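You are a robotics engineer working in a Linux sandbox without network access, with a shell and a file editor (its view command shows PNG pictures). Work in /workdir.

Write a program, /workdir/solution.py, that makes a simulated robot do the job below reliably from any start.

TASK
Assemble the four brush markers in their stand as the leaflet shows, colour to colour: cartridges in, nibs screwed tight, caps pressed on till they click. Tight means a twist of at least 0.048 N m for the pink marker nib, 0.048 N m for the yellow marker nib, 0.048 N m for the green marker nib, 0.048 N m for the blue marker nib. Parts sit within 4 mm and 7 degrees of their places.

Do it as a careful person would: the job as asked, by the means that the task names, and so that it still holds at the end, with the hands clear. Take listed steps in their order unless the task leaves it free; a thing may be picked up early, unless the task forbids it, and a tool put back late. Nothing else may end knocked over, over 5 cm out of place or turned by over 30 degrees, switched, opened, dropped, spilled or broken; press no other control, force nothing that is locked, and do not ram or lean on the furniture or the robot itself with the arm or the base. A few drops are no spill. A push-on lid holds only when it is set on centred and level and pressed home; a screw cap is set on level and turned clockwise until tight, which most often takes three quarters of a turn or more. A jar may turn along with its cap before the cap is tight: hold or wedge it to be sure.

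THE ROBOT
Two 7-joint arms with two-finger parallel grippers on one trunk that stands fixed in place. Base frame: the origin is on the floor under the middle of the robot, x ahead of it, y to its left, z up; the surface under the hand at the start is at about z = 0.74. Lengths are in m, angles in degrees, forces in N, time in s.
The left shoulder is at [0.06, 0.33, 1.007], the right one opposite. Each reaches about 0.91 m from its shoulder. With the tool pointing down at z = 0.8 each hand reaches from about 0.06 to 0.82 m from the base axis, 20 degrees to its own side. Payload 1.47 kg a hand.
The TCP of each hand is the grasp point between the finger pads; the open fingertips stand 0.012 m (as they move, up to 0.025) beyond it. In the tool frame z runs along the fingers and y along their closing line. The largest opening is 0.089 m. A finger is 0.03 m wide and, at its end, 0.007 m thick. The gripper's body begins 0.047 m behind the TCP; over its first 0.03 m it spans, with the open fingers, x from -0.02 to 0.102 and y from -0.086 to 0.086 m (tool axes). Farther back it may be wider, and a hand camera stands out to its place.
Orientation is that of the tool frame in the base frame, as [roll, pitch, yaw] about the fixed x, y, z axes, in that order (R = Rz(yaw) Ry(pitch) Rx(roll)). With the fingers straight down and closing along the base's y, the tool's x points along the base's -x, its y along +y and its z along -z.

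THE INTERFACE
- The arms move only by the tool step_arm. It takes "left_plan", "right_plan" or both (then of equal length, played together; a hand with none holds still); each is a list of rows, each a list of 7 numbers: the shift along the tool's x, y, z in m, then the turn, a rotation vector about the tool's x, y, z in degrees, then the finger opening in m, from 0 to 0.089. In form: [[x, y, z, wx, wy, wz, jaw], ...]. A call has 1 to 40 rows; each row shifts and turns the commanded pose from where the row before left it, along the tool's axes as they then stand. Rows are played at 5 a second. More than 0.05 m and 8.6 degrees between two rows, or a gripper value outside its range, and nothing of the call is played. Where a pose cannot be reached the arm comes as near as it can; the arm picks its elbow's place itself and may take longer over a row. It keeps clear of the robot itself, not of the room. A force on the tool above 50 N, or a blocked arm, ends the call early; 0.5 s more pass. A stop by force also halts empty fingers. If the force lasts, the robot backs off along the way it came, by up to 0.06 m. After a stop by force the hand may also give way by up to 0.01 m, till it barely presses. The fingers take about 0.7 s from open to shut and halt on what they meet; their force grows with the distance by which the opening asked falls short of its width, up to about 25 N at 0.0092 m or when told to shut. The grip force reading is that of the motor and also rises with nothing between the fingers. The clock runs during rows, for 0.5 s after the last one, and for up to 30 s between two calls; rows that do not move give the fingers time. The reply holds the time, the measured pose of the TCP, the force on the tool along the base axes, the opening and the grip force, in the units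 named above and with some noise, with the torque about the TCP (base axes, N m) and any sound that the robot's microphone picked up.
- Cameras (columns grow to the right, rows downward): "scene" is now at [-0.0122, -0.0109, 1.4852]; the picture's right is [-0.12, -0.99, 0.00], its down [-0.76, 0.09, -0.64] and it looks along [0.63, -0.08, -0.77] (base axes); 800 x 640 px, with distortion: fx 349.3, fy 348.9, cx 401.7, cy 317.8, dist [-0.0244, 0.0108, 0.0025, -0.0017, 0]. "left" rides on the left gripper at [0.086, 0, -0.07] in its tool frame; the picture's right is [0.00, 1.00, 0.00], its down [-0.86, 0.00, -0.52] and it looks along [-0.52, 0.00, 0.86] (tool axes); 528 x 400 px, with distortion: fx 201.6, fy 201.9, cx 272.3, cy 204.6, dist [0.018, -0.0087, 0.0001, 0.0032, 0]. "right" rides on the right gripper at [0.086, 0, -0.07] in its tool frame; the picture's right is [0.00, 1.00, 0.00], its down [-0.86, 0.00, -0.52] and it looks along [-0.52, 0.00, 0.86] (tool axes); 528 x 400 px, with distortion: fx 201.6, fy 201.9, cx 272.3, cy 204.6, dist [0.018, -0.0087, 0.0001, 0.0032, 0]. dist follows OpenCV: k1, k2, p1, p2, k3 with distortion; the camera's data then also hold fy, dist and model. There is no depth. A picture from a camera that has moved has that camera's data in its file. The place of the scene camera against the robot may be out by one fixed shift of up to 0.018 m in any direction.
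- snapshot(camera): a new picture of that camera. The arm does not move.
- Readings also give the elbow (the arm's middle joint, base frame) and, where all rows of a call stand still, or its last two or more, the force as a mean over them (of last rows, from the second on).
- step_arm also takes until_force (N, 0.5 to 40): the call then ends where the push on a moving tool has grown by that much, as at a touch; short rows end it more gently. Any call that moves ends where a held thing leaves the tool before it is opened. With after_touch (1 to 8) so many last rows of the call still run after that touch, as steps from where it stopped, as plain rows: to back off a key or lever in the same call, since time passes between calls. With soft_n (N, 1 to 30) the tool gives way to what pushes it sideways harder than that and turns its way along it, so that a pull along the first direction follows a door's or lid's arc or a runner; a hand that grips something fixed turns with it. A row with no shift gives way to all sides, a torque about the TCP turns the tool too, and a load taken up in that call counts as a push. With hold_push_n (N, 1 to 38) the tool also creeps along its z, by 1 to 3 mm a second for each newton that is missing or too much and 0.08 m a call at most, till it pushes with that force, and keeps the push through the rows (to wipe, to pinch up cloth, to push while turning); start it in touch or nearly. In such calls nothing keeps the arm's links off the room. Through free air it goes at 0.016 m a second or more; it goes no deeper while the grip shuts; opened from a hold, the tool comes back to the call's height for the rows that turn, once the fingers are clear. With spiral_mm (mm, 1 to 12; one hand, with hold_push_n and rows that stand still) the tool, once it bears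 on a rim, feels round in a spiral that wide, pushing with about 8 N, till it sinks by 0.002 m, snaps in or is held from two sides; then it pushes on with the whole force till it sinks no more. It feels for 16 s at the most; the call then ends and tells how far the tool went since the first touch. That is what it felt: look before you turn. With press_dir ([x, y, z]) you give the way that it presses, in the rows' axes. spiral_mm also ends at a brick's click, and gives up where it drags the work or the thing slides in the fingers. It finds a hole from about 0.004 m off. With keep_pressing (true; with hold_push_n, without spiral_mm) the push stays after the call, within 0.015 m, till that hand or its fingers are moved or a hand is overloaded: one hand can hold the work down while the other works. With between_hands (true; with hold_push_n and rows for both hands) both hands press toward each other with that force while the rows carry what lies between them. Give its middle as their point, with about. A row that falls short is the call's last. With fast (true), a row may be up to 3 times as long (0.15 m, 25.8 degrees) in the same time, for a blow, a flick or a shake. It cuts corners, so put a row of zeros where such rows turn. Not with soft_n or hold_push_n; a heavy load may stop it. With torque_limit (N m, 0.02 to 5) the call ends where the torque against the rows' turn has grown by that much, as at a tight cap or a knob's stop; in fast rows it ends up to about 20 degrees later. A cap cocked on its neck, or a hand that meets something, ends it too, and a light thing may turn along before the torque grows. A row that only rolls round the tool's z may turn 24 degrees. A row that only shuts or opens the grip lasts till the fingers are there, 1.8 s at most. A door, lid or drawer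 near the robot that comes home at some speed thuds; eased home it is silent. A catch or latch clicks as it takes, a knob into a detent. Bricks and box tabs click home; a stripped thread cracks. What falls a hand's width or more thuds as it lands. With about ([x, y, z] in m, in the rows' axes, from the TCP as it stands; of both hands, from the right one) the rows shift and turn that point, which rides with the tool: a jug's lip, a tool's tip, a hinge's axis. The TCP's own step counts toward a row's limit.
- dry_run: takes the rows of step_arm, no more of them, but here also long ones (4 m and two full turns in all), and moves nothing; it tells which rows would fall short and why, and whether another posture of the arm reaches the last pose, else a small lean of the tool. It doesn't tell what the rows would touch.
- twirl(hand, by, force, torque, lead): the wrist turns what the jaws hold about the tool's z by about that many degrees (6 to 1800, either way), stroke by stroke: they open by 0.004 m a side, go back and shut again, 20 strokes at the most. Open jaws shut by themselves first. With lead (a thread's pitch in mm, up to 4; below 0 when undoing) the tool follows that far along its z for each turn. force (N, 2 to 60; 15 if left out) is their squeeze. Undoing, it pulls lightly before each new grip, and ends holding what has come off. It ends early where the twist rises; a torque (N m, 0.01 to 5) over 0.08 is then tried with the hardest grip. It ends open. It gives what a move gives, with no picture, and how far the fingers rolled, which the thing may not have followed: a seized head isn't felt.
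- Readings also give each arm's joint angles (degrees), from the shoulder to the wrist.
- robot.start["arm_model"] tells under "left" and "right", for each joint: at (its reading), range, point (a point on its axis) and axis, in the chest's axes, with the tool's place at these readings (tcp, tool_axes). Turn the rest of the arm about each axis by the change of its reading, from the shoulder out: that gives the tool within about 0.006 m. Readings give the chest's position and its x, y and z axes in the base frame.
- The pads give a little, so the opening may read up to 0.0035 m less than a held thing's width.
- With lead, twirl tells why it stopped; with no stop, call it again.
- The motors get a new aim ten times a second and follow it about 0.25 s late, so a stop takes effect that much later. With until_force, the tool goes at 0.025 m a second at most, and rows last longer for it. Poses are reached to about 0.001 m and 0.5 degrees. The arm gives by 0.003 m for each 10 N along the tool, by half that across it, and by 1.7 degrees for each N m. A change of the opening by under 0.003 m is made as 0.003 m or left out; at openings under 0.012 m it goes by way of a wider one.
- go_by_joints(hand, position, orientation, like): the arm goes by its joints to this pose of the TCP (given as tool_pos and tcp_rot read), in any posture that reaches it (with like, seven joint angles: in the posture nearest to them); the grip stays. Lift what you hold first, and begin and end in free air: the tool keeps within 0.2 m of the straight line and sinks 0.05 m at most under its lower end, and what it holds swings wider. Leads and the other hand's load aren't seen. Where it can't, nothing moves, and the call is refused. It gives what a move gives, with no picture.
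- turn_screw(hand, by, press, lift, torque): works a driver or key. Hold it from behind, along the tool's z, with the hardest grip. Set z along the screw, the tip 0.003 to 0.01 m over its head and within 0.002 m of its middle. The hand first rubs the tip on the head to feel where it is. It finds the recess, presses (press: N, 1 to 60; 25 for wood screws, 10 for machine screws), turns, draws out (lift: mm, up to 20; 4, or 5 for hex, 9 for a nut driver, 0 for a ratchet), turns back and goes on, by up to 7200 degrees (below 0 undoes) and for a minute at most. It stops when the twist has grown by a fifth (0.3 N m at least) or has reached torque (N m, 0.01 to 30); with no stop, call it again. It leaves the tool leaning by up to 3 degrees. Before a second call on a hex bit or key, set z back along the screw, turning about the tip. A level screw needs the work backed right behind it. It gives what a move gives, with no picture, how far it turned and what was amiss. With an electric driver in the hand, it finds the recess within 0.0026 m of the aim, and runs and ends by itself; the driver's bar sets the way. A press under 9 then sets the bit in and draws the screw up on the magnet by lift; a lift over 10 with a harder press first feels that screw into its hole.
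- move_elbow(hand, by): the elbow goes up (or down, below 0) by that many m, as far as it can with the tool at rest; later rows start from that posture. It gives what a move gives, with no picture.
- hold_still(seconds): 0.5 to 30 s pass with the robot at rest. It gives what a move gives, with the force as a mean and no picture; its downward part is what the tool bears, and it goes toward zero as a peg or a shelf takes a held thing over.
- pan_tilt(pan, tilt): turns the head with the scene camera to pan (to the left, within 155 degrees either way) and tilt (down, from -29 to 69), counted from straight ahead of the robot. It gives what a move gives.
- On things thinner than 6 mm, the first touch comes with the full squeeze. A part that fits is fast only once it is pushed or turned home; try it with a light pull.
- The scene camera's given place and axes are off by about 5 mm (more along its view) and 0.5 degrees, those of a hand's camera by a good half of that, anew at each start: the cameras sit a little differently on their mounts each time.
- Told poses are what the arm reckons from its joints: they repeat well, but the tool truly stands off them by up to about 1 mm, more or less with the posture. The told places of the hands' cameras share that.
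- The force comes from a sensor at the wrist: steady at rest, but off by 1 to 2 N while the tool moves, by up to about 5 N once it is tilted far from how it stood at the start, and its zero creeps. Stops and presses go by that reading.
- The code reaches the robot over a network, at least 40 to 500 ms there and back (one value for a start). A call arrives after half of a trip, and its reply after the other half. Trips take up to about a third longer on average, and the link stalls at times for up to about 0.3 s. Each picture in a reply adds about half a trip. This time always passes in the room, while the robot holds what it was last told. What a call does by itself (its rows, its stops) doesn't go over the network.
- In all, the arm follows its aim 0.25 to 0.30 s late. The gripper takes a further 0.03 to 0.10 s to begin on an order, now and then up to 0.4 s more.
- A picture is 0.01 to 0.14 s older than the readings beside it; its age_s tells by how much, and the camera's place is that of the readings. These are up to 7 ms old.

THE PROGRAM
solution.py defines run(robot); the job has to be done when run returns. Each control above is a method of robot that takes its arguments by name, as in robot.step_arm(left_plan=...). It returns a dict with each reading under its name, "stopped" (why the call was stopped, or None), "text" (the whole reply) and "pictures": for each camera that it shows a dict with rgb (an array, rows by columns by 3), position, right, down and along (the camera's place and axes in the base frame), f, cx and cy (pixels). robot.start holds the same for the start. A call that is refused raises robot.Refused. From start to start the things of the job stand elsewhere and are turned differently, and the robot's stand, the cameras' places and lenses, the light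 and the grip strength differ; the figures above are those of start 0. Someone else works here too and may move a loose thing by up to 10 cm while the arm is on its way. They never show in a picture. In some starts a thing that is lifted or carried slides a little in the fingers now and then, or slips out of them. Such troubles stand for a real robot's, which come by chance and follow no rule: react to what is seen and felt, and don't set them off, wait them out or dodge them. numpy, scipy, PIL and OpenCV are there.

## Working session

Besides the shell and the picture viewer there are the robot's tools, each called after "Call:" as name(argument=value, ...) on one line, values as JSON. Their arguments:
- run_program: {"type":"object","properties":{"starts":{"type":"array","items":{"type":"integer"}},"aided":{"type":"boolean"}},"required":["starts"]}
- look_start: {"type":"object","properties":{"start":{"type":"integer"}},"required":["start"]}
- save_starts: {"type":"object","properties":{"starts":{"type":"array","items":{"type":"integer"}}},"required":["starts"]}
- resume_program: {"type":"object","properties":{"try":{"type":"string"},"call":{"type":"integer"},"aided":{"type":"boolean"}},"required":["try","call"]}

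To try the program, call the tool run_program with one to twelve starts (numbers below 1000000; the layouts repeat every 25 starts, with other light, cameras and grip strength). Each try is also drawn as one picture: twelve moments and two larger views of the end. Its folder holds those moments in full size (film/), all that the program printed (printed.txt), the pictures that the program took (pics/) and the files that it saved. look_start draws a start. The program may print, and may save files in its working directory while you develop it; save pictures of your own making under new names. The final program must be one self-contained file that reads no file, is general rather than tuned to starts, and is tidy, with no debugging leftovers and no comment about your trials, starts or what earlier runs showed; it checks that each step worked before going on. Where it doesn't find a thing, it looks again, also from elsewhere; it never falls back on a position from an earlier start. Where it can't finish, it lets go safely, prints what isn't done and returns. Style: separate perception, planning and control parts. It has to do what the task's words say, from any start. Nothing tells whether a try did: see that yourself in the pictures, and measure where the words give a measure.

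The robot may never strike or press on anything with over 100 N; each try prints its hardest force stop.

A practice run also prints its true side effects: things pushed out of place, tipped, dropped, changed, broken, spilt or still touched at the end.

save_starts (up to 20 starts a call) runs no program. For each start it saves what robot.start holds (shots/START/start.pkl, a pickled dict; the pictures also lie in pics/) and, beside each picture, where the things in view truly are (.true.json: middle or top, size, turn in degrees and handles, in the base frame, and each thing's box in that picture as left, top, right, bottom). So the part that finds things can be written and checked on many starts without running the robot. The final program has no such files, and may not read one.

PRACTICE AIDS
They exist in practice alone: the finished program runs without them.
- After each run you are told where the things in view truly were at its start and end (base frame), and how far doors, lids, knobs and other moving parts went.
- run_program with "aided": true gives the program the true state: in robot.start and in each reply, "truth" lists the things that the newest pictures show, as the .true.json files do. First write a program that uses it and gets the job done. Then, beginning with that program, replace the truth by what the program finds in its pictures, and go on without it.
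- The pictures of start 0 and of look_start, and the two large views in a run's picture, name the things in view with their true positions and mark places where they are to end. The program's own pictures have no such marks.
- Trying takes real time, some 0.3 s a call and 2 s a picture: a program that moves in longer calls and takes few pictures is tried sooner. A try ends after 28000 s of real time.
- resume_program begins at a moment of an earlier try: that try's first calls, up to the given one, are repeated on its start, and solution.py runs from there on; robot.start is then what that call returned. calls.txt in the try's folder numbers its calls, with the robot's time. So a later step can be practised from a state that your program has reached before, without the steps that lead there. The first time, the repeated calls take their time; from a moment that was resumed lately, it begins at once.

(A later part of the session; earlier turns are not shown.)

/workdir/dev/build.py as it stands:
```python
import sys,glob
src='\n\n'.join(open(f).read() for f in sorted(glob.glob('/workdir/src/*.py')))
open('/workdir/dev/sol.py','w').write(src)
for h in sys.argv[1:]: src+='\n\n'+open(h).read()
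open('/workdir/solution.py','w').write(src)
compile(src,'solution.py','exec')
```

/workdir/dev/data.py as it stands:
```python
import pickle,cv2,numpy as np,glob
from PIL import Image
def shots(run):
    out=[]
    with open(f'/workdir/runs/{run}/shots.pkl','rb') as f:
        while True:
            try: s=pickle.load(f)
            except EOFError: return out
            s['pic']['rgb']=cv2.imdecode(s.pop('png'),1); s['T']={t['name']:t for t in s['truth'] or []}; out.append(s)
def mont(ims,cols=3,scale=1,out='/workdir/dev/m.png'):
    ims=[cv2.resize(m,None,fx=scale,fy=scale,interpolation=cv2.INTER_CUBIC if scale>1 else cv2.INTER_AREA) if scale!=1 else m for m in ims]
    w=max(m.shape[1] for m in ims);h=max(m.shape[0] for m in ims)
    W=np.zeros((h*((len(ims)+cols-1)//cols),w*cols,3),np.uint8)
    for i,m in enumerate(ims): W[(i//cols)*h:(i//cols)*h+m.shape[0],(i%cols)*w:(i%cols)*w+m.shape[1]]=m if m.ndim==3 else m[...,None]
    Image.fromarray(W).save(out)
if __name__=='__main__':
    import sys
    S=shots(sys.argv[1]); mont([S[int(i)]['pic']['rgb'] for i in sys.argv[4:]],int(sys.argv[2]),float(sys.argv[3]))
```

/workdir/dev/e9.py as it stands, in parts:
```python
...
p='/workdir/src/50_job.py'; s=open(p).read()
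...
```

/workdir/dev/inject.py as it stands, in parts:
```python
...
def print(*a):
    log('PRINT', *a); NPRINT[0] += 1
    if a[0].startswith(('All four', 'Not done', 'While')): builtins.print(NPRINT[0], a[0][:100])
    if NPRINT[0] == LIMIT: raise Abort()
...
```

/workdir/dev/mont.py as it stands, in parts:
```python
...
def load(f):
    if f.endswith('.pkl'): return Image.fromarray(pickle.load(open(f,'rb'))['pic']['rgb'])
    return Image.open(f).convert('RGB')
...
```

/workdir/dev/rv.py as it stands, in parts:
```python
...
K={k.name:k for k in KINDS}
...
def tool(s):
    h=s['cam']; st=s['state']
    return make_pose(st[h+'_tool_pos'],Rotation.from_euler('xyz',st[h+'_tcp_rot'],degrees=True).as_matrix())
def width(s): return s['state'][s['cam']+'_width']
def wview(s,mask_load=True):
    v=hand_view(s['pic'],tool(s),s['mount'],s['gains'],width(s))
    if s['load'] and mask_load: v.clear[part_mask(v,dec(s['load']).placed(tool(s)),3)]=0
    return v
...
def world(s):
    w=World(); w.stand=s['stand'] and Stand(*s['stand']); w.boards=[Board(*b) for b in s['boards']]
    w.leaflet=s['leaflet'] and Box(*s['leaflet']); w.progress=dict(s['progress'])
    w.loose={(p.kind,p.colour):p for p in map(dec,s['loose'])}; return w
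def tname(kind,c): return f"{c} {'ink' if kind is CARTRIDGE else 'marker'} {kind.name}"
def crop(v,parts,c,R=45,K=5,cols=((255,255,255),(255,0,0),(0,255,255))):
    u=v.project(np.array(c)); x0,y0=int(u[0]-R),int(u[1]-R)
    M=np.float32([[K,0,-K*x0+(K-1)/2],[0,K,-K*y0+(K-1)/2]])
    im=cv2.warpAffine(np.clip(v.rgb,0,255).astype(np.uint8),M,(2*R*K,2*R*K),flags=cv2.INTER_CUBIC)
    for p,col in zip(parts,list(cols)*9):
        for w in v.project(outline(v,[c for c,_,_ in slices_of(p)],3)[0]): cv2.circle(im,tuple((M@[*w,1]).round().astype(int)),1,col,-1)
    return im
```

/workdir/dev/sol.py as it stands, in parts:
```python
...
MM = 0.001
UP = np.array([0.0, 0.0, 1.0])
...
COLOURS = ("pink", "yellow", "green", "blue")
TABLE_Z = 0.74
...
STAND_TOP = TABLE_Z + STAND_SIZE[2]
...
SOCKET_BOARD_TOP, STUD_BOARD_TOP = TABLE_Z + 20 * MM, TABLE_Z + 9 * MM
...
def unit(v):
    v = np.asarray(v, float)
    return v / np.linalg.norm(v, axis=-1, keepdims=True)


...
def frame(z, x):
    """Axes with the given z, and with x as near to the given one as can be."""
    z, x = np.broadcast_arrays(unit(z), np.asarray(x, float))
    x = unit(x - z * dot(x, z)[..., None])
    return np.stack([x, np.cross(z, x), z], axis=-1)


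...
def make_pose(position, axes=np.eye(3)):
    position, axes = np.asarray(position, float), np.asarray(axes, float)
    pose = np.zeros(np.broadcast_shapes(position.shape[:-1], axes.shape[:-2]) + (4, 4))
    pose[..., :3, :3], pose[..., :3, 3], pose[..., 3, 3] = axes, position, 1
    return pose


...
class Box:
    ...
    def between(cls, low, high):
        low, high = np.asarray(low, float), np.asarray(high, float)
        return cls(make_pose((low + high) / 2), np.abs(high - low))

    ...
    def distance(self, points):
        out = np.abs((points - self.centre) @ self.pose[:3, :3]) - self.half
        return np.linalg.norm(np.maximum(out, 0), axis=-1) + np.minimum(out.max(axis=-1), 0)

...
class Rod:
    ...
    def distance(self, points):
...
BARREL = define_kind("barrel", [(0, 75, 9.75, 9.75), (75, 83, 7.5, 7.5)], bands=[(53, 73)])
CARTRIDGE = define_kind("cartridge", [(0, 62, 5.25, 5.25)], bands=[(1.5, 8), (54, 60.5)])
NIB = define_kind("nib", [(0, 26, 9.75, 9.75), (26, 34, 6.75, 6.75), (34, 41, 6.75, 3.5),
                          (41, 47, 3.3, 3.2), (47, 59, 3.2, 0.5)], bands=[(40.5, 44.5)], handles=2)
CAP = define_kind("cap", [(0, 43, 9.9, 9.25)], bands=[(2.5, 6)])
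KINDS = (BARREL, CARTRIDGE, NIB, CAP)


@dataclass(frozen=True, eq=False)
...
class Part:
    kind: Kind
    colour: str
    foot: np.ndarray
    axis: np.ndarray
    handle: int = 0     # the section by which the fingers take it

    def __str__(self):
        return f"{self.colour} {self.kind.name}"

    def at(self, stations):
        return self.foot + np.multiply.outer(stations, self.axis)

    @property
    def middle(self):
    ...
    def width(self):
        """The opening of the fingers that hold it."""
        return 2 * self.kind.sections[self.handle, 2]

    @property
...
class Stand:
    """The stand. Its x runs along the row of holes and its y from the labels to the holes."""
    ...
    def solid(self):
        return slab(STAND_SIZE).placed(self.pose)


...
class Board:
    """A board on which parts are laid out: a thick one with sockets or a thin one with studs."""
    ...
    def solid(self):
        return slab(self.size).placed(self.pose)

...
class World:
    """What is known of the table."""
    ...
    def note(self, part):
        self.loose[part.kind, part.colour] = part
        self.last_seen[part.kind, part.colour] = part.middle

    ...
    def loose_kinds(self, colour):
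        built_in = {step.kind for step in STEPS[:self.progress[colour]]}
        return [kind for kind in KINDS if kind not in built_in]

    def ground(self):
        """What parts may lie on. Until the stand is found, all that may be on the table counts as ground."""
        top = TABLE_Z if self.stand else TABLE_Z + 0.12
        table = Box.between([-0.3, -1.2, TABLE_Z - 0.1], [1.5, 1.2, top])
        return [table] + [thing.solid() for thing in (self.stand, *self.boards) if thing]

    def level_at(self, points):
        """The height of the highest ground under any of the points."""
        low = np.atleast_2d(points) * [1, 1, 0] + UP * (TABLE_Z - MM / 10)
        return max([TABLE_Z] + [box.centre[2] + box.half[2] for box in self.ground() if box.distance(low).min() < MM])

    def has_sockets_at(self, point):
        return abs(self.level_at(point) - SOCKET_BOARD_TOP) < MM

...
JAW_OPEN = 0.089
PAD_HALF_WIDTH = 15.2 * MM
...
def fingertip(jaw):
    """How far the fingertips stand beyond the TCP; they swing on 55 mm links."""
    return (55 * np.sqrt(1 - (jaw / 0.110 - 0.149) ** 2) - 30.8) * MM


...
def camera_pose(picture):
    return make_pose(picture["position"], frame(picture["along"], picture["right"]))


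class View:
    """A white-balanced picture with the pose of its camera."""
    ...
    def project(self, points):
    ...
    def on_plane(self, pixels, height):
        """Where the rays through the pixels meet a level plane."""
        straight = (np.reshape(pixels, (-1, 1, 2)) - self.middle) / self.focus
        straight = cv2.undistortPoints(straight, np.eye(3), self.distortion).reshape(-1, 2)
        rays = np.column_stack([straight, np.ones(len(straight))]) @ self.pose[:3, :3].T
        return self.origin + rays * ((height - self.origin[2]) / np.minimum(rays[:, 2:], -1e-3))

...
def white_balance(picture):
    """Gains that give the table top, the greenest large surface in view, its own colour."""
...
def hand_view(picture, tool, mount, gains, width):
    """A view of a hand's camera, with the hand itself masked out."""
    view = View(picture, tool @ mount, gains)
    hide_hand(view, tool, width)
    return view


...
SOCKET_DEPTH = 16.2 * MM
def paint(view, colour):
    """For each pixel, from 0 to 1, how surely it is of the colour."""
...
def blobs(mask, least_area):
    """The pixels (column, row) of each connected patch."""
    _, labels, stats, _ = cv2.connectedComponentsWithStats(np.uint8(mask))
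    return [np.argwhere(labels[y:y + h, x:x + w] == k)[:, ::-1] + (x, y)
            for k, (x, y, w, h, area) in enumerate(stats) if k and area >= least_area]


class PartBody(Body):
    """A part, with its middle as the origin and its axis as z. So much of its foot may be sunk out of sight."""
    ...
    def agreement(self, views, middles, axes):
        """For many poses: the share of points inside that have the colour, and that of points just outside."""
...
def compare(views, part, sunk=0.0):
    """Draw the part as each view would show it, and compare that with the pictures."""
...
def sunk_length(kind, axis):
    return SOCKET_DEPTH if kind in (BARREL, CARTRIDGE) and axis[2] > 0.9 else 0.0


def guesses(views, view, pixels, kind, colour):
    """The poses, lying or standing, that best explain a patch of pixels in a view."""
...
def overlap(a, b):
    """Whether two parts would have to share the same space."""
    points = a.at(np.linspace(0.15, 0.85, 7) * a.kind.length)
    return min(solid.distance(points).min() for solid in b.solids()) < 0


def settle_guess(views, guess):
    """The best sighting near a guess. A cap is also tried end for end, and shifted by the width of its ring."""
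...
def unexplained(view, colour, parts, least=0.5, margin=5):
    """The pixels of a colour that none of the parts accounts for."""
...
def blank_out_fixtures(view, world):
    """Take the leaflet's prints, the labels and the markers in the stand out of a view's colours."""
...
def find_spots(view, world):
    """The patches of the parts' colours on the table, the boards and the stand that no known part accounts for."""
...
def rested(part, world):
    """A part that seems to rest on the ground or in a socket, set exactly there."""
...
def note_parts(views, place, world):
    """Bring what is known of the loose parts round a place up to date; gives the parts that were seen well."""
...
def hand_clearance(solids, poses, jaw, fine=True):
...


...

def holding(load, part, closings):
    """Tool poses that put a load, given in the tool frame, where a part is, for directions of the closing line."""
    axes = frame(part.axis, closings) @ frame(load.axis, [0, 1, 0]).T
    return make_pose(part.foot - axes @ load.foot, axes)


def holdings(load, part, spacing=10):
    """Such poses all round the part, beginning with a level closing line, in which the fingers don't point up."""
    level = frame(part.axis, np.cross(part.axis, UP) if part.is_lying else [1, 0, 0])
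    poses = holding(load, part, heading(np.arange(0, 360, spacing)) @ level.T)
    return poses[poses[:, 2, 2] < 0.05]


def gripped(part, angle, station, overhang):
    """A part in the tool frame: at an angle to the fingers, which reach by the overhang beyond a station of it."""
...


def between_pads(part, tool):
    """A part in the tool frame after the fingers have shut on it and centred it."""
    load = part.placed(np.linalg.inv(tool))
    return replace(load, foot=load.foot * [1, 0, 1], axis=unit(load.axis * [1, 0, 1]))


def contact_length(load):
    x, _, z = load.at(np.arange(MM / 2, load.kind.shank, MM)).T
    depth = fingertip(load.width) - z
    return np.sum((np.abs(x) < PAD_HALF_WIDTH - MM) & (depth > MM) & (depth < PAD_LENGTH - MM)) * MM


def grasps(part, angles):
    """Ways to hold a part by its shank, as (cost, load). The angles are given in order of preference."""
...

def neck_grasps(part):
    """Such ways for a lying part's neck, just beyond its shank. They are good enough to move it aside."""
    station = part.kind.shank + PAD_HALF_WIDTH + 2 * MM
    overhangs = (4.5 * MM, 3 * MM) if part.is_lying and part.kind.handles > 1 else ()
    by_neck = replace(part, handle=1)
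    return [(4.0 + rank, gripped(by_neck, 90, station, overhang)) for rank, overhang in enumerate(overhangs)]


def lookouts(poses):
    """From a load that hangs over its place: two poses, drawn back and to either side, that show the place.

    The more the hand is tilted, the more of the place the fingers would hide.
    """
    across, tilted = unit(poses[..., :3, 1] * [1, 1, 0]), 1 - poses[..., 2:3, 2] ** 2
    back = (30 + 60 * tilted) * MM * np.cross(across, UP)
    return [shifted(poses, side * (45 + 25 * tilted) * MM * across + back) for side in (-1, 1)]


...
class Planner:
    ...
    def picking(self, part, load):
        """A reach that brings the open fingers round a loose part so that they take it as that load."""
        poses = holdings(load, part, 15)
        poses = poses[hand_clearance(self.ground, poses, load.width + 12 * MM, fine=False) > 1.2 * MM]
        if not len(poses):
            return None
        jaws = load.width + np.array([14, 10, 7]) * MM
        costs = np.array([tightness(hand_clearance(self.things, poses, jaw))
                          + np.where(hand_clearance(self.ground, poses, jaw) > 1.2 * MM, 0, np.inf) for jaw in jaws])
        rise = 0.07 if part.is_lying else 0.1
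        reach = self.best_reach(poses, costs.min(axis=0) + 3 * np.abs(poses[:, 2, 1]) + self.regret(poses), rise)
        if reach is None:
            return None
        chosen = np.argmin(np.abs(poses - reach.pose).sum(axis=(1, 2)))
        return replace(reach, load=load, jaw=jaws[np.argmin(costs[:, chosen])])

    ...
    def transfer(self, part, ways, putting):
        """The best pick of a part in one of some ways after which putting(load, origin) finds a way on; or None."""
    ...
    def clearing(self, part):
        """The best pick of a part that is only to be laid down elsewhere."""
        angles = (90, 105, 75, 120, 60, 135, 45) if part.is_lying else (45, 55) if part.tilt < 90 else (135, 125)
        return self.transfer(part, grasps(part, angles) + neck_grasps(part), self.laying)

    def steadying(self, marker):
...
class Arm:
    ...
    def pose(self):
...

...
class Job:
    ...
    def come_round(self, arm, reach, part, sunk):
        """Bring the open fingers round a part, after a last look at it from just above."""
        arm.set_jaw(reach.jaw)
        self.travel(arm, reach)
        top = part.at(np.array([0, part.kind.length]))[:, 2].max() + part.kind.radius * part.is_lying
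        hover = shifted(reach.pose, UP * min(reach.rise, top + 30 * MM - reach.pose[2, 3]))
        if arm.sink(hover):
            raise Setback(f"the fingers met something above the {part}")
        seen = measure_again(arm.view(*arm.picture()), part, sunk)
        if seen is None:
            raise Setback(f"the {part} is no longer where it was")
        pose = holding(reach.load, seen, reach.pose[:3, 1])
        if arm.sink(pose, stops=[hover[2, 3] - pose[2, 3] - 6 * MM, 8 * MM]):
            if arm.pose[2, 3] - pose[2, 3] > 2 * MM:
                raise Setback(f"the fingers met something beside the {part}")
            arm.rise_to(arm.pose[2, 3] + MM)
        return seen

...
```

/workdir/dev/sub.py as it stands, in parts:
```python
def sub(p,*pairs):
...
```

```bash
cd /workdir/dev; cat > e1.py <<'E'
from sub import sub, between
sub('m', '''    handle: int = 0     # the section by which the fingers take it
''', '''    handle: int = 0     # the section by which the fingers take it, or ENDS
''', '''        return 2 * self.kind.sections[self.handle, 2]
''', '''        return self.kind.length if self.handle == ENDS else 2 * self.kind.sections[self.handle, 2]
''', '''KINDS = (BARREL, CARTRIDGE, NIB, CAP)
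''', '''KINDS = (BARREL, CARTRIDGE, NIB, CAP)
ENDS = -1   # the handle of a part that is held end to end
''')
between('p', 'def holding(load, part, closings):', 'def holdings(', '''def crosswise(load):
    """The tool's axis that runs across a load: the closing line, unless the load is held end to end."""
    return np.array([1, 0, 0] if load.handle == ENDS else [0, 1, 0])


def holding(load, part, across):
    """Tool poses that put a load, given in the tool frame, where a part is, for directions of that axis."""
    axes = frame(part.axis, across) @ frame(load.axis, crosswise(load)).T
    return make_pose(part.foot - axes @ load.foot, axes)


''')
sub('p', 'beginning with a level closing line, in', 'beginning with that axis level, in')
between('p', '''    return replace(load, foot=load.foot * [1, 0, 1], axis=unit(load.axis * [1, 0, 1]))''', '\n\ndef contact_length', '''    axis = unit(load.axis * ([0, 1, 0] if load.handle == ENDS else [1, 0, 1]))
    return replace(load, foot=load.middle * [1, 0, 1] - axis * load.kind.length / 2, axis=axis)
''')
between('p', 'def neck_grasps(part):', 'def lookouts(', '''def makeshift_grasps(part):
    """Such ways that are just good enough to move a lying part aside: by its neck, or between its ends."""
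    kind, found = part.kind, []
    if kind.handles > 1:
        station, by_neck = kind.shank + PAD_HALF_WIDTH + 2 * MM, replace(part, handle=1)
        found += [(cost, gripped(by_neck, 90, station, overhang)) for cost, overhang in ((4, 4.5 * MM), (5, 3 * MM))]
    for edge, axis in itertools.product((0, -1, 1), np.array([[0, 1, 0], [0, -1, 0]])):
        middle = np.array([edge * (PAD_HALF_WIDTH - kind.radius / 2), 0, fingertip(kind.length) - kind.radius / 2])
        found.append((5.5 + abs(edge), replace(part, foot=middle - axis * kind.length / 2, axis=axis, handle=ENDS)))
    return found


''')
sub('p', '''        angles = (90, 105, 75, 120, 60, 135, 45) if part.is_lying else (45, 55) if part.tilt < 90 else (135, 125)
        return self.transfer(part, grasps(part, angles) + neck_grasps(part), self.laying)
''', '''        if part.is_lying:
            ways = grasps(part, (90, 105, 75, -90, 120, 60, -105, -75, 135, 45)) + makeshift_grasps(part)
        else:
            ways = grasps(part, (45, 55) if part.tilt < 90 else (135, 125))
        return self.transfer(part, ways, self.laying)
''', '''        poses = poses[hand_clearance(self.ground, poses, load.width + 12 * MM, fine=False) > 1.2 * MM]
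        if not len(poses):
            return None
        jaws = load.width + np.array([14, 10, 7]) * MM
''', '''        poses = poses[hand_clearance(self.ground, poses, load.width, fine=False) > 0.8 * MM]
        if not len(poses):
            return None
        jaws = np.minimum(load.width + np.array([14, 10, 7]) * MM, JAW_OPEN)
''')
sub('j', 'pose = holding(reach.load, seen, reach.pose[:3, 1])', 'pose = holding(reach.load, seen, reach.pose[:3, :3] @ crosswise(reach.load))')
E
python3 e1.py && cd .. && python3 dev/build.py && cd dev && python3 -c "
from sol import *
for w in (10.5,19.5,22.5,24.5,31.5,33.5,43,57,59,62,73,76,83,89): print(w, round(fingertip(w*MM)/MM,2))
" && time python3 t_drop.py 1 120 v
```

```text
10.5 24.12
19.5 24.18
22.5 24.12
24.5 24.05
31.5 23.68
33.5 23.53
43 22.57
57 20.31
59 19.91
62 19.25
73 16.36
76 15.42
83 12.97
89 10.52
024_start113 board barrel [714. 275. 750.] 270 stand [556.  26. 778.]
024_start120 stand nib [ 535. -172.  750.] 172 stand [537. -30. 778.]
024_start119 stand cap [552. 163. 750.] 181 stand [534.  22. 778.]
024_start111 stand cartridge [ 629. -109.  745.] -5 stand [633.  27. 778.]
024_start117 stand cap [ 595. -168.  750.] -8 stand [637. -32. 778.]
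024_start111 leaflet cap [817. 147. 750.] 89 stand [633.  27. 778.]
024_start111 board barrel [ 641. -121.  750.] -5 stand [633.  27. 778.]
024_start102 stand nib [ 594. -197.  750.] 2 stand [554. -58. 778.]
024_start113 board nib [ 587. -122.  750.] 179 stand [556.  26. 778.]
024_start113 stand nib [ 528. -117.  750.] 185 stand [556.  26. 778.]
024_start117 stand cap [645. 108. 750.] 172 stand [637. -32. 778.]
024_start105 leaflet cartridge [679. 132. 745.] 90 stand [510. -82. 778.]
024_start118 stand cap [ 614. -116.  750.] 184 stand [593.  23. 778.]
024_start122 top cap [566.  38. 788.] 333 stand [550.  35. 778.]
free {'fetch': 24}
board {None: 3, 'ends': 16, 'fetch': 2, 'clear': 3}
stand {'ends': 12, None: 8, 'fetch': 1, 'clear': 3}
leaflet {'ends': 11, 'fetch': 11, None: 2}
top {'fetch': 19, 'clear': 3, 'ends': 1, None: 1}
2.0889691639166683 7.249920377999999
real	4m8.481s
user	4m10.907s
sys	0m0.968s
```

```bash
cd /workdir/dev; cat > e2.py <<'E'
from sub import sub, between
sub('v', 'STANDING_LEVELS = np.array([0, 4, 9, 20]) * MM', 'STANDING_LEVELS = np.array([0, 4, 9, 20, 38]) * MM',
 '''        highest_ground = STAND_TOP + 20 * MM if part.is_lying else SOCKET_BOARD_TOP
        rests = TABLE_Z - 5 * MM < part.lowest < highest_ground + 5 * MM
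''', '''        rests = TABLE_Z - 5 * MM < part.lowest < STAND_TOP + (25 if part.is_lying else 5) * MM
''')
E
python3 e2.py; cd ..; python3 dev/build.py; cd dev; cat > t_top.py <<'E'
from rv import *
for run,kind,c,rng_ in [('301',BARREL,'yellow',range(13,75)),('301',CARTRIDGE,'green',range(217,250)),('313',BARREL,'yellow',range(13,48)),('316',CARTRIDGE,'green',range(57,90))]:
    S=shots('026_start'+run); print(run,kind.name,c)
    for i in rng_:
        s=S[i]; T=s['T'].get(tname(kind,c))
        if not T: continue
        C=np.array(T['centre'])
        if s['cam']=='scene':
            w=world(s); w.loose={}; v=View(s['pic'],camera_pose(s['pic']),white_balance(s['pic']))
            sp=[(x.place*1000).round() for x in find_spots(v,w) if x.colour==c]
            print('  scene',i,C*1000,T['tilt'],sp)
        elif s['tag'] in('look_for','inspect') and S[i+1]['tag']==s['tag'] and S[i+1]['cam']==s['cam'] and abs(np.linalg.norm(tool(s)[:3,3]-tool(S[i+1])[:3,3])-.08)<.003:
            V=[wview(s),wview(S[i+1])]; w=world(s)
            if np.linalg.norm(V[0].project(C)-[264,200])>150: continue
            f=[p for p in note_parts(V,C,w)]
            print('  ',i,s['tag'],T['tilt'],[(str(p),round(p.tilt),((p.middle-C)*1000).round(1)) for p in f])
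E
python3 t_top.py
```

```text
301 barrel yellow
  scene 13 [682.  64. 820.] 0 [array([728.,  77., 790.]), array([ 771., -266.,  762.]), array([640., 343., 795.]), array([ 630., -445.,  762.])]
   14 inspect 0 [('yellow barrel', 0, array([-0.1,  0.2, -0.5]))]
   16 inspect 0 [('yellow barrel', 0, array([-1. , -0.3, -0.5]))]
   18 inspect 0 [('yellow barrel', 0, array([ 0.1,  0.2, -0.5]))]
   32 look_for 0 [('yellow barrel', 0, array([-0. ,  0.9, -0.5]))]
   46 look_for 0 [('yellow barrel', 0, array([ 0.3,  0.4, -0.5]))]
   48 look_for 0 [('yellow barrel', 0, array([ 0.3,  0.3, -0.5]))]
   50 look_for 0 []
   52 look_for 0 [('yellow barrel', 0, array([ 0.5,  0.2, -0.5]))]
   54 look_for 0 [('yellow barrel', 0, array([ 0.5,  0.3, -0.5]))]
   56 look_for 0 [('yellow cap', 0, array([ -0.4,  -0.2, -34.3]))]
  scene 58 [682.  64. 820.] 0 [array([728.,  77., 790.]), array([ 771., -266.,  762.]), array([701., -39., 790.]), array([639., 342., 795.]), array([ 630., -445.,  762.])]
   59 inspect 0 [('yellow barrel', 0, array([-0.7, -0.1, -0.5]))]
   60 inspect 0 [('yellow barrel', 0, array([-0.3,  0.1, -0.5]))]
   61 inspect 0 [('yellow barrel', 0, array([-0.5,  0.1, -0.5]))]
   63 inspect 0 [('yellow barrel', 0, array([ 0.1,  0.2, -0.5]))]
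   67 look_for 0 [('yellow barrel', 0, array([ 0.1,  0.5, -0.5]))]
   69 look_for 0 [('yellow barrel', 0, array([ 0.1,  0.5, -0.5]))]
301 cartridge green
  scene 217 [668.   4. 809.] 0 [array([705.,  14., 790.]), array([ 713., -382.,  762.]), array([ 709., -303.,  762.])]
   218 inspect 0 [('yellow barrel', 90, array([ 21.5,  13.3, -21.2])), ('yellow cap', 0, array([-1.1, 15.9, -9.5])), ('green cartridge', 0, array([-0.4, -0. , -0. ]))]
   220 inspect 0 [('yellow barrel', 89, array([ 21.3,  13.4, -20.2])), ('yellow cap', 0, array([ 25.7,  48.4, -44.7])), ('yellow cartridge', 90, array([ 40.6,  57.5, -68.6])), ('green cartridge', 0, array([-0.7, -0.1, -0. ]))]
   227 look_for 0 [('yellow barrel', 90, array([ 21.3,  12.8, -21. ])), ('green cartridge', 0, array([-0.1, -0.3, -0. ]))]
   237 look_for 0 [('yellow barrel', 90, array([ 21. ,  12.6, -21.3])), ('green cartridge', 0, array([-0.2, -0.5, -0. ]))]
   239 look_for 0 [('yellow barrel', 90, array([ 21. ,  12.6, -21.2])), ('green cartridge', 0, array([-0.4, -0.3, -0. ]))]
   241 look_for 0 [('yellow barrel', 90, array([ 20.9,  13.3, -21.1]))]
  scene 243 [668.   4. 809.] 0 [array([706.,  14., 790.]), array([ 713., -382.,  762.]), array([ 709., -303.,  762.])]
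   244 inspect 0 [('yellow barrel', 90, array([ 21.6,  13.5, -21.2])), ('green cartridge', 0, array([-0.7, -0.1, -0. ]))]
   246 inspect 0 [('yellow barrel', 89, array([ 21.6,  13.2, -20.3])), ('yellow nib', 90, array([ 23.2,  44.5, -50.3])), ('green cartridge', 0, array([-0.4, -0.4, -0. ]))]
   248 inspect 0 [('yellow barrel', 91, array([ 20.5,  13.5, -20.8]))]
313 barrel yellow
  scene 13 [593. 105. 820.] 0 [array([664., 120., 752.]), array([ 669., -331.,  762.]), array([ 529., -218.,  762.]), array([489., 386., 795.])]
   14 inspect 0 [('yellow cap', 0, array([  1. ,  -0.2, -20.5]))]
   28 look_for 0 [('yellow barrel', 0, array([-1.1, -0.1, -0.5]))]
   30 look_for 0 [('yellow barrel', 0, array([-0.8, -0. , -0.5]))]
   42 look_for 0 [('yellow barrel', 0, array([-0.6, -0.1, -0.5]))]
   44 look_for 0 [('yellow barrel', 0, array([-0.5, -0.1, -0.5]))]
316 cartridge green
  scene 57 [531. -96. 809.] 0 [array([ 665., -531.,  761.]), array([ 569., -104.,  790.]), array([ 496., -522.,  761.])]
   58 inspect 0 []
   65 look_for 0 []
   77 look_for 0 []
   78 look_for 0 []
   79 look_for 0 []
   81 look_for 0 [('green cartridge', 0, array([-0.7,  0.5,  0. ]))]
  scene 83 [531. -96. 809.] 0 [array([ 665., -532.,  762.]), array([ 570., -104.,  791.]), array([ 496., -522.,  762.])]
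   84 inspect 0 []
   86 look_for 0 []
```

```bash
cd /workdir/dev; cat > t_top2.py <<'E'
from rv import *
ims=[]
for run,kind,c,ii in [('301',BARREL,'yellow',(50,56)),('301',CARTRIDGE,'green',(241,)),('313',BARREL,'yellow',(14,)),('316',CARTRIDGE,'green',(65,77))]:
    S=shots('026_start'+run)
    for i in ii:
        s=S[i]; C=np.array(s['T'][tname(kind,c)]['centre']); w=world(s); V=[wview(s),wview(S[i+1])]
        true=Part(kind,c,C-UP*kind.length/2,UP)
        for v in V: blank_out_fixtures(v,w)
        sg=settle_guess(V,true); print(run,i,round(sg.quality,2),round(sg.seen,2),round(sg.gain),(sg.part.middle-C)*1000)
        for v in V:
            ims.append(crop(v,[true],C,40,3))
            v.rgb=np.dstack([paint(v,c)*255,v.fixed[c]*255.,(1-v.clear)*255.]); ims.append(crop(v,[true],C,40,3))
mont(ims,8)
E
python3 t_top2.py
```

```text
301 50 0.93 0.79 3658 [ 0.23  1.46 -2.25]
301 56 0.78 0.9 1754 [-0.03  0.12 -1.45]
301 241 0.88 1.0 195 [-0.52 -0.32 -1.06]
313 14 0.91 1.0 932 [ 0.97 -0.14 -0.  ]
316 65 0.76 1.0 161 [-1.    0.04 -1.81]
316 77 0.64 1.0 70 [-0.85  0.13 -1.36]
```

View /workdir/dev/m.png

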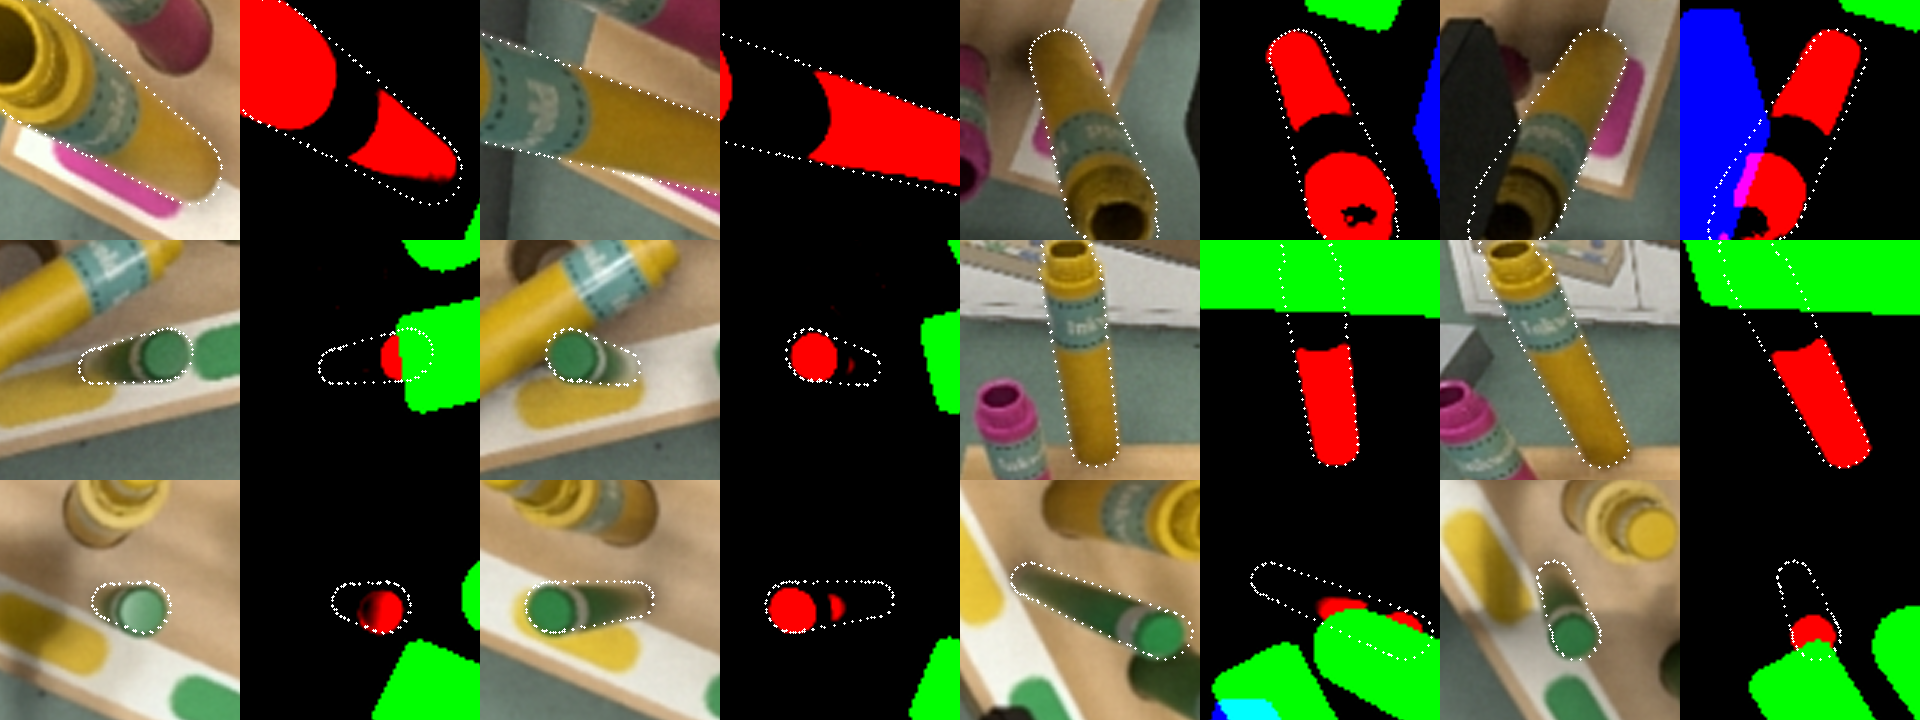

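```bash
cd /workdir/dev; cp sol.py sol_old.py; grep -n "sunk_length\|find_parts\|has_sockets_at" ../src/*.py | cut -c1-170; cat > e3.py <<'E'
from sub import sub, between
between('v','def sunk_length(kind, axis):','def guesses(','''def sunk_length(part):
    """How much of a part's foot may be hidden in a socket."""
    socketed = part.kind in (BARREL, CARTRIDGE) and part.axis[2] > 0.9 and part.foot[2] < SOCKET_BOARD_TOP - 5 * MM
    return SOCKET_DEPTH if socketed else 0.0


''')
sub('v','''        inside, outside = PartBody(kind, colour, sunk_length(kind, axes[0])).agreement(views, middles, axes)
''','''        feet = middles - axes * kind.length / 2
        body = PartBody(kind, colour, sunk_length(Part(kind, colour, feet[0], axes[0])))
        inside, outside = body.agreement(views, middles, axes)
''','yield Part(kind, colour, middles[best] - axes[best] * kind.length / 2, axes[best])','yield Part(kind, colour, feet[best], axes[best])',
'-compare(views, part, sunk_length(kind, axis)).gain','-compare(views, part, sunk_length(part)).gain',
'sunk_length(part.kind, part.axis), reaches)','sunk_length(part), reaches)')
sub('j','sunk_length(part.kind, part.axis)','sunk_length(part)')
between('v','def find_parts(','# --- The table from the head','''def is_grounded(part, world):
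    """Whether a part is neither deep in the ground nor high above it."""
    points = part.at(np.linspace(sunk_length(part), part.kind.length, 5))
    return -6 * MM < min(box.distance(points).min() for box in world.ground()) < 35 * MM


def find_parts(views, colour, world, is_of_interest):
    """The loose parts of a colour that two or more views show, one of each kind at most."""
    sightings = []
    for view in views:
        patches = unexplained(view, colour, [s.part for s in sightings if s.quality > 0.9], margin=2)
        for pixels in blobs(cv2.morphologyEx(np.uint8(patches), cv2.MORPH_CLOSE, np.ones((5, 5), np.uint8)), 50):
            if is_of_interest(view.on_plane(pixels.mean(axis=0), TABLE_Z + 20 * MM)[0]):
                sightings += [settle_guess(views, guess) for kind in world.loose_kinds(colour)
                              for guess in guesses(views, view, pixels, kind, colour)]
    chosen = []
    for sighting in sorted(sightings, key=lambda s: -s.gain):
        part = sighting.part
        clashes = any(o.part.kind is part.kind or overlap(o.part, part) or overlap(part, o.part) for o in chosen)
        if sighting.quality > 0.78 and sighting.seen > 0.8 and is_grounded(part, world) and not clashes:
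            chosen.append(sighting)
    return chosen


''')
sub('v','find_parts(views, colour, world.loose_kinds(colour), lambda','find_parts(views, colour, world, lambda',
'''def measure_again(view, part, sunk):''','''def note_strays(views, world):
    """Take note of loose parts that have come to lie or to stand on top of the stand."""
    stand = world.stand.solid()
    for view in views:
        blank_out_fixtures(view, world)
    for colour in COLOURS:
        for sighting in find_parts(views, colour, world, lambda point: stand.distance(point) < 0.12):
            if sighting.part.lowest > STAND_TOP - 5 * MM and stand.distance(sighting.part.middle) < 45 * MM:
                world.note(rested(sighting.part, world))


def measure_again(view, part, sunk):''')
sub('p','''    return ([(known.middle, not known.is_lying)] if known else []) + [(p, world.has_sockets_at(p)) for p in places]
''','''    places = [(place, world.level_at(place) > STUD_BOARD_TOP + MM) for place in places]
    return [(known.middle, not known.is_lying), *places] if known else places
''')
E
python3 e3.py; cd ..; python3 dev/build.py; cd dev; python3 t_top.py | grep -v scene | cut -c1-200
```

```text
../src/10_model.py:363:    def has_sockets_at(self, point):
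../src/20_perception.py:393:def sunk_length(kind, axis):
../src/20_perception.py:404:        inside, outside = PartBody(kind, colour, sunk_length(kind, axes[0])).agreement(views, middles, axes)
../src/20_perception.py:415:        yield from sorted(standing, key=lambda part: -compare(views, part, sunk_length(kind, axis)).gain)[:2]
../src/20_perception.py:428:        return measure_part(views, part, spread, sunk_length(part.kind, part.axis), reaches)
../src/20_perception.py:450:def find_parts(views, colour, kinds, is_plausible):
../src/20_perception.py:598:            level, height = world.level_at(rough), (70 if world.has_sockets_at(rough) else 25) * MM
../src/20_perception.py:634:    if part.tilt < 5 and world.has_sockets_at(part.foot) and part.lowest < level - SOCKET_DEPTH / 2:
../src/20_perception.py:662:        sightings = find_parts(views, colour, world.loose_kinds(colour), lambda p: is_near(p, 1.4 * LOOK_RADIUS))
../src/20_perception.py:670:            level, height = world.level_at(rough), (70 if world.has_sockets_at(rough) else 22) * MM
../src/30_planning.py:249:        wrong_board = world.has_sockets_at(place) != (kind in (BARREL, CARTRIDGE))
../src/30_planning.py:254:    return ([(known.middle, not known.is_lying)] if known else []) + [(p, world.has_sockets_at(p)) for p in places]
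../src/50_job.py:190:        part = self.come_round(arm, reach, part, sunk_length(part.kind, part.axis))
301 barrel yellow
   14 inspect 0 [('yellow barrel', 0, array([ 0.1,  0.4, -0.5]))]
   16 inspect 0 [('yellow barrel', 0, array([-0.5,  0.3, -0.5]))]
   18 inspect 0 [('yellow barrel', 0, array([ 0.4,  0.3, -0.5]))]
   32 look_for 0 [('yellow barrel', 0, array([-0. ,  1.1, -0.5]))]
   46 look_for 0 [('yellow barrel', 0, array([ 0.3,  0.5, -0.5]))]
   48 look_for 0 [('yellow barrel', 0, array([ 0.3,  0.3, -0.5]))]
   50 look_for 0 []
   52 look_for 0 [('yellow barrel', 0, array([ 0.5,  0.2, -0.5]))]
   54 look_for 0 [('yellow barrel', 0, array([ 0.5,  0.4, -0.5]))]
   56 look_for 0 [('yellow barrel', 0, array([-0.1,  0.2, -0.5]))]
   59 inspect 0 [('yellow barrel', 0, array([-0.3,  0.1, -0.5]))]
   60 inspect 0 [('yellow barrel', 0, array([-0.3,  0.1, -0.5]))]
   61 inspect 0 [('yellow barrel', 0, array([-0.4,  0.2, -0.5]))]
   63 inspect 0 [('yellow barrel', 0, array([ 0.3,  0.3, -0.5]))]
   67 look_for 0 [('yellow barrel', 0, array([ 0.1,  0.5, -0.5]))]
   69 look_for 0 [('yellow barrel', 0, array([ 0.2,  0.8, -0.5]))]
301 cartridge green
   218 inspect 0 [('yellow barrel', 90, array([ 21.5,  13.3, -21.2])), ('yellow cap', 0, array([-1.1, 15.9, -9.5]))]
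   220 inspect 0 [('yellow barrel', 89, array([ 21.3,  13.4, -20.2])), ('yellow cartridge', 90, array([ 38.7,  55.6, -65.8]))]
   227 look_for 0 [('yellow barrel', 90, array([ 21.3,  12.8, -21. ]))]
   237 look_for 0 [('yellow barrel', 90, array([ 21. ,  12.6, -21.3])), ('green cartridge', 0, array([-0.1, -0.5, -0. ]))]
   239 look_for 0 [('yellow barrel', 90, array([ 21. ,  12.6, -21.2])), ('green cartridge', 0, array([-0.4, -0.4, -0. ]))]
   241 look_for 0 [('yellow barrel', 90, array([ 20.9,  13.3, -21.1]))]
   244 inspect 0 [('yellow barrel', 90, array([ 21.6,  13.5, -21.2]))]
   246 inspect 0 [('yellow barrel', 89, array([ 21.6,  13.2, -20.3])), ('yellow cap', 0, array([-11.2,  10.5,  -3.1]))]
   248 inspect 0 [('yellow barrel', 91, array([ 20.5,  13.5, -20.8]))]
313 barrel yellow
   14 inspect 0 [('yellow barrel', 0, array([ 0.9, -0.2, -0.5]))]
   28 look_for 0 [('yellow barrel', 0, array([-1.3, -0.1, -0.5]))]
   30 look_for 0 [('yellow barrel', 0, array([-0.8,  0.1, -0.5]))]
   42 look_for 0 [('yellow barrel', 0, array([-0.5, -0.2, -0.4]))]
   44 look_for 0 [('yellow barrel', 0, array([-0.6, -0. , -0.5]))]
316 cartridge green
   58 inspect 0 []
   65 look_for 0 []
   77 look_for 0 []
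   78 look_for 0 []
   79 look_for 0 []
   81 look_for 0 []
   84 inspect 0 []
   86 look_for 0 []
```

```bash
cd /workdir/dev; cat > t_top2.py <<'E'
from rv import *
ims=[]
for run,kind,c,ii in [('301',CARTRIDGE,'green',(218,227)),('316',CARTRIDGE,'green',(58,81))]:
    S=shots('026_start'+run)
    for i in ii:
        s=S[i]; C=np.array(s['T'][tname(kind,c)]['centre']); w=world(s); V=[wview(s),wview(S[i+1])]
        true=Part(kind,c,C-UP*kind.length/2,UP)
        for v in V: blank_out_fixtures(v,w)
        sg=settle_guess(V,true); print(run,i,round(sg.quality,2),round(sg.seen,2),round(sg.gain),(sg.part.middle-C)*1000, compare(V,sg.part,.016).quality)
        for v in V:
            ims.append(crop(v,[true],C,40,3))
            v.rgb=np.dstack([paint(v,c)*255,v.fixed[c]*255.,paint(v,'yellow')*255.]); ims.append(crop(v,[true],C,40,3))
mont(ims,8)
E
python3 t_top2.py
```

```text
301 218 0.76 1.0 226 [-0.3  -0.06 -1.45] 0.8298048773275322
301 227 0.83 1.0 145 [-0.15 -0.45 -1.33] 0.8562756860939259
316 58 0.67 1.0 139 [-0.45 -0.07 -1.58] 0.7366029478153343
316 81 0.76 1.0 118 [-0.91  0.3  -0.26] 0.7837717977738166
```

View /workdir/dev/m.png

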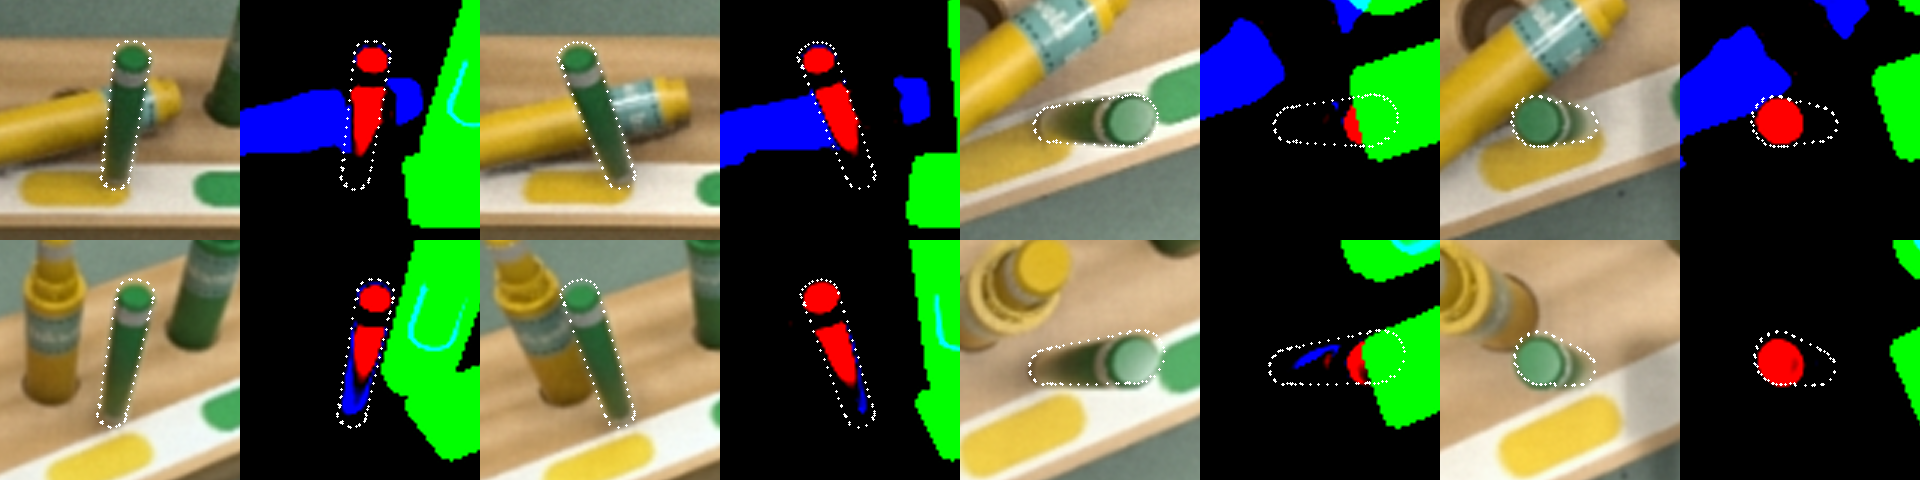

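```bash
cd /workdir/dev; cat > e4.py <<'E'
from sub import sub, between
sub('v','''        if sighting.quality > 0.78 and sighting.seen > 0.8 and is_grounded(part, world) and not clashes:
''','''        least_quality = 0.62 if is_on_stand(part) else 0.78     # the wood tints what stands on it
        if sighting.quality > least_quality and sighting.seen > 0.8 and is_grounded(part, world) and not clashes:
''','''def find_parts(views, colour, world, is_of_interest):''','''def is_on_stand(part, world):
    return part.lowest > STAND_TOP - 5 * MM and world.level_at(part.middle) > STAND_TOP - MM


def find_parts(views, colour, world, is_of_interest):''','is_on_stand(part) else','is_on_stand(part, world) else',
'''            if sighting.part.lowest > STAND_TOP - 5 * MM and stand.distance(sighting.part.middle) < 45 * MM:
''','''            if is_on_stand(sighting.part, world):
''')
sub('j','''                    world.progress[colour] = seen
            if not unseen:
''','''                    world.progress[colour] = seen
            note_strays(views, world)
            if not unseen:
''')
E
python3 e4.py; cd ..; python3 dev/build.py; cd dev; cat > t_reg.py <<'E'
"""note_parts new against old on recorded looks; note_strays on recorded inspections."""
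from rv import *
import sol_old as O, sys, time, collections
C=collections.Counter()
def old(s,s2,place):
    V=[O.hand_view(x['pic'],tool(x),x['mount'],x['gains'],width(x)) for x in (s,s2)]
    KO={k.name:k for k in O.KINDS}
    w=O.World(); w.stand=O.Stand(*s['stand']); w.boards=[O.Board(*b) for b in s['boards']]; w.leaflet=s['leaflet'] and O.Box(*s['leaflet']); w.progress=dict(s['progress'])
    w.loose={(KO[e[0]],e[1]):O.Part(KO[e[0]],*e[1:]) for e in s['loose']}
    return O.note_parts(V,place,w)
for run in sys.argv[2:]:
    S=shots(run); i=0
    while i<len(S)-1:
        s=S[i]
        if not (s['tag']==sys.argv[1] and S[i+1]['tag']==s['tag'] and S[i+1]['cam']==s['cam']!='scene'): i+=1; continue
        V=[wview(s),wview(S[i+1])]; w=world(s)
        if s['tag']=='inspect':
            if i+2<len(S): w.progress=dict(S[i+2]['progress'])
            w.loose={}; t=time.process_time(); note_strays(V,w); C['n']+=1; C['t']+=time.process_time()-t
            for p in w.loose.values():
                T=s['T'].get(tname(p.kind,p.colour)); e=T and np.linalg.norm(p.middle-T['centre'])*1000
                if not e or e>3: print(run,i,'FALSE',p,round(p.tilt),p.middle*1000,e); C['false']+=1
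                else: C['true']+=1
        else:
            o=(V[0].origin+V[1].origin)/2; d=tool(s)[:3,:3]@unit([-.25,0,1]); place=o+d*(o[2]-.765)/-d[2]
            new={str(p):p for p in note_parts(V,place,w)}; ol={str(p):p for p in old(s,S[i+1],place)}
            for k in set(new)|set(ol):
                p=new.get(k) or ol[k]; T=s['T'].get(tname(K[p.kind.name],p.colour))
                e=[round(np.linalg.norm(x[k].middle-T['centre'])*1000,1) if k in x and T else (k in x or None) for x in (ol,new)]
                C['n']+=1
                if (e[0] is None)!=(e[1] is None) or abs(e[0]-e[1])>.5: print(run,i,k,'old,new',e); C['diff']+=1
        i+=2
print(C)
E
(python3 t_reg.py inspect $(ls ../runs | grep -E "^02[46]") > r1.txt 2>&1 &) ; timeout 560 python3 t_reg.py look_for $(ls ../runs | grep -E "^024") > r2.txt 2>&1; cat r1.txt | cut -c1-150 | tail -30; tail -30 r2.txt
```

```text
026_start301 218 FALSE yellow cap 0 [666.89  19.9  799.46] 309.4761549969271
026_start301 246 FALSE yellow cap 0 [656.78  14.55 805.93] 308.39676763243546
026_start301 265 FALSE yellow cap 0 [667.34  20.29 799.48] 309.7241216445728
026_start301 267 FALSE yellow cap 0 [666.93  20.07 799.48] 309.6287311353286
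026_start301 288 FALSE yellow nib 0 [662.51  18.73 817.97] 465.44639845230256
026_start301 290 FALSE yellow cap 0 [657.4   15.19 806.42] 308.8758185847133
026_start301 309 FALSE yellow cap 0 [665.28  19.49 799.49] 309.5586421964726
026_start301 309 FALSE yellow cartridge 90 [696.57  33.94 783.35] 305.900636631593
026_start301 311 FALSE yellow cap 0 [660.16  18.17 799.5 ] 309.8364147174249
026_start301 330 FALSE yellow cap 0 [667.04  19.99 799.5 ] 309.52693777949037
026_start301 332 FALSE yellow cap 0 [659.68  17.45 799.51] 309.3044407716442
026_start301 334 FALSE yellow cap 89 [679.98  35.85 797.1 ] 321.07522601748246
026_start301 346 FALSE yellow nib 0 [663.12  15.76 807.51] 461.34363979236326
026_start301 348 FALSE yellow cap 0 [654.54  15.15 808.68] 310.1148882930513
026_start301 350 FALSE yellow cap 89 [677.6   35.71 800.04] 321.86076763250725
026_start301 354 FALSE yellow cap 0 [667.19  20.03 799.52] 309.524397702659
026_start301 356 FALSE yellow cap 0 [658.03  16.95 799.52] 309.3450038599585
026_start301 365 FALSE yellow cap 0 [667.17  20.   799.53] 309.50797784294053
026_start301 365 FALSE yellow cartridge 90 [696.83  29.45 783.41] 310.3720663924817
026_start301 367 FALSE yellow cap 0 [659.04  17.55 799.53] 309.6054880636914
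026_start301 373 FALSE yellow cap 0 [667.29  19.9  799.54] 309.37637091278276
026_start301 373 FALSE yellow nib 0 [658.2   13.73 807.54] 458.9076226521325
026_start301 375 FALSE yellow cap 0 [658.98  17.1  799.54] 309.1971156435383
026_start301 377 FALSE yellow nib 0 [672.12  41.58 807.55] 487.8112026603441
Counter({'t': 308.89068796299944, 'n': 255, 'true': 109, 'false': 24})
Counter({'n': 392})
```

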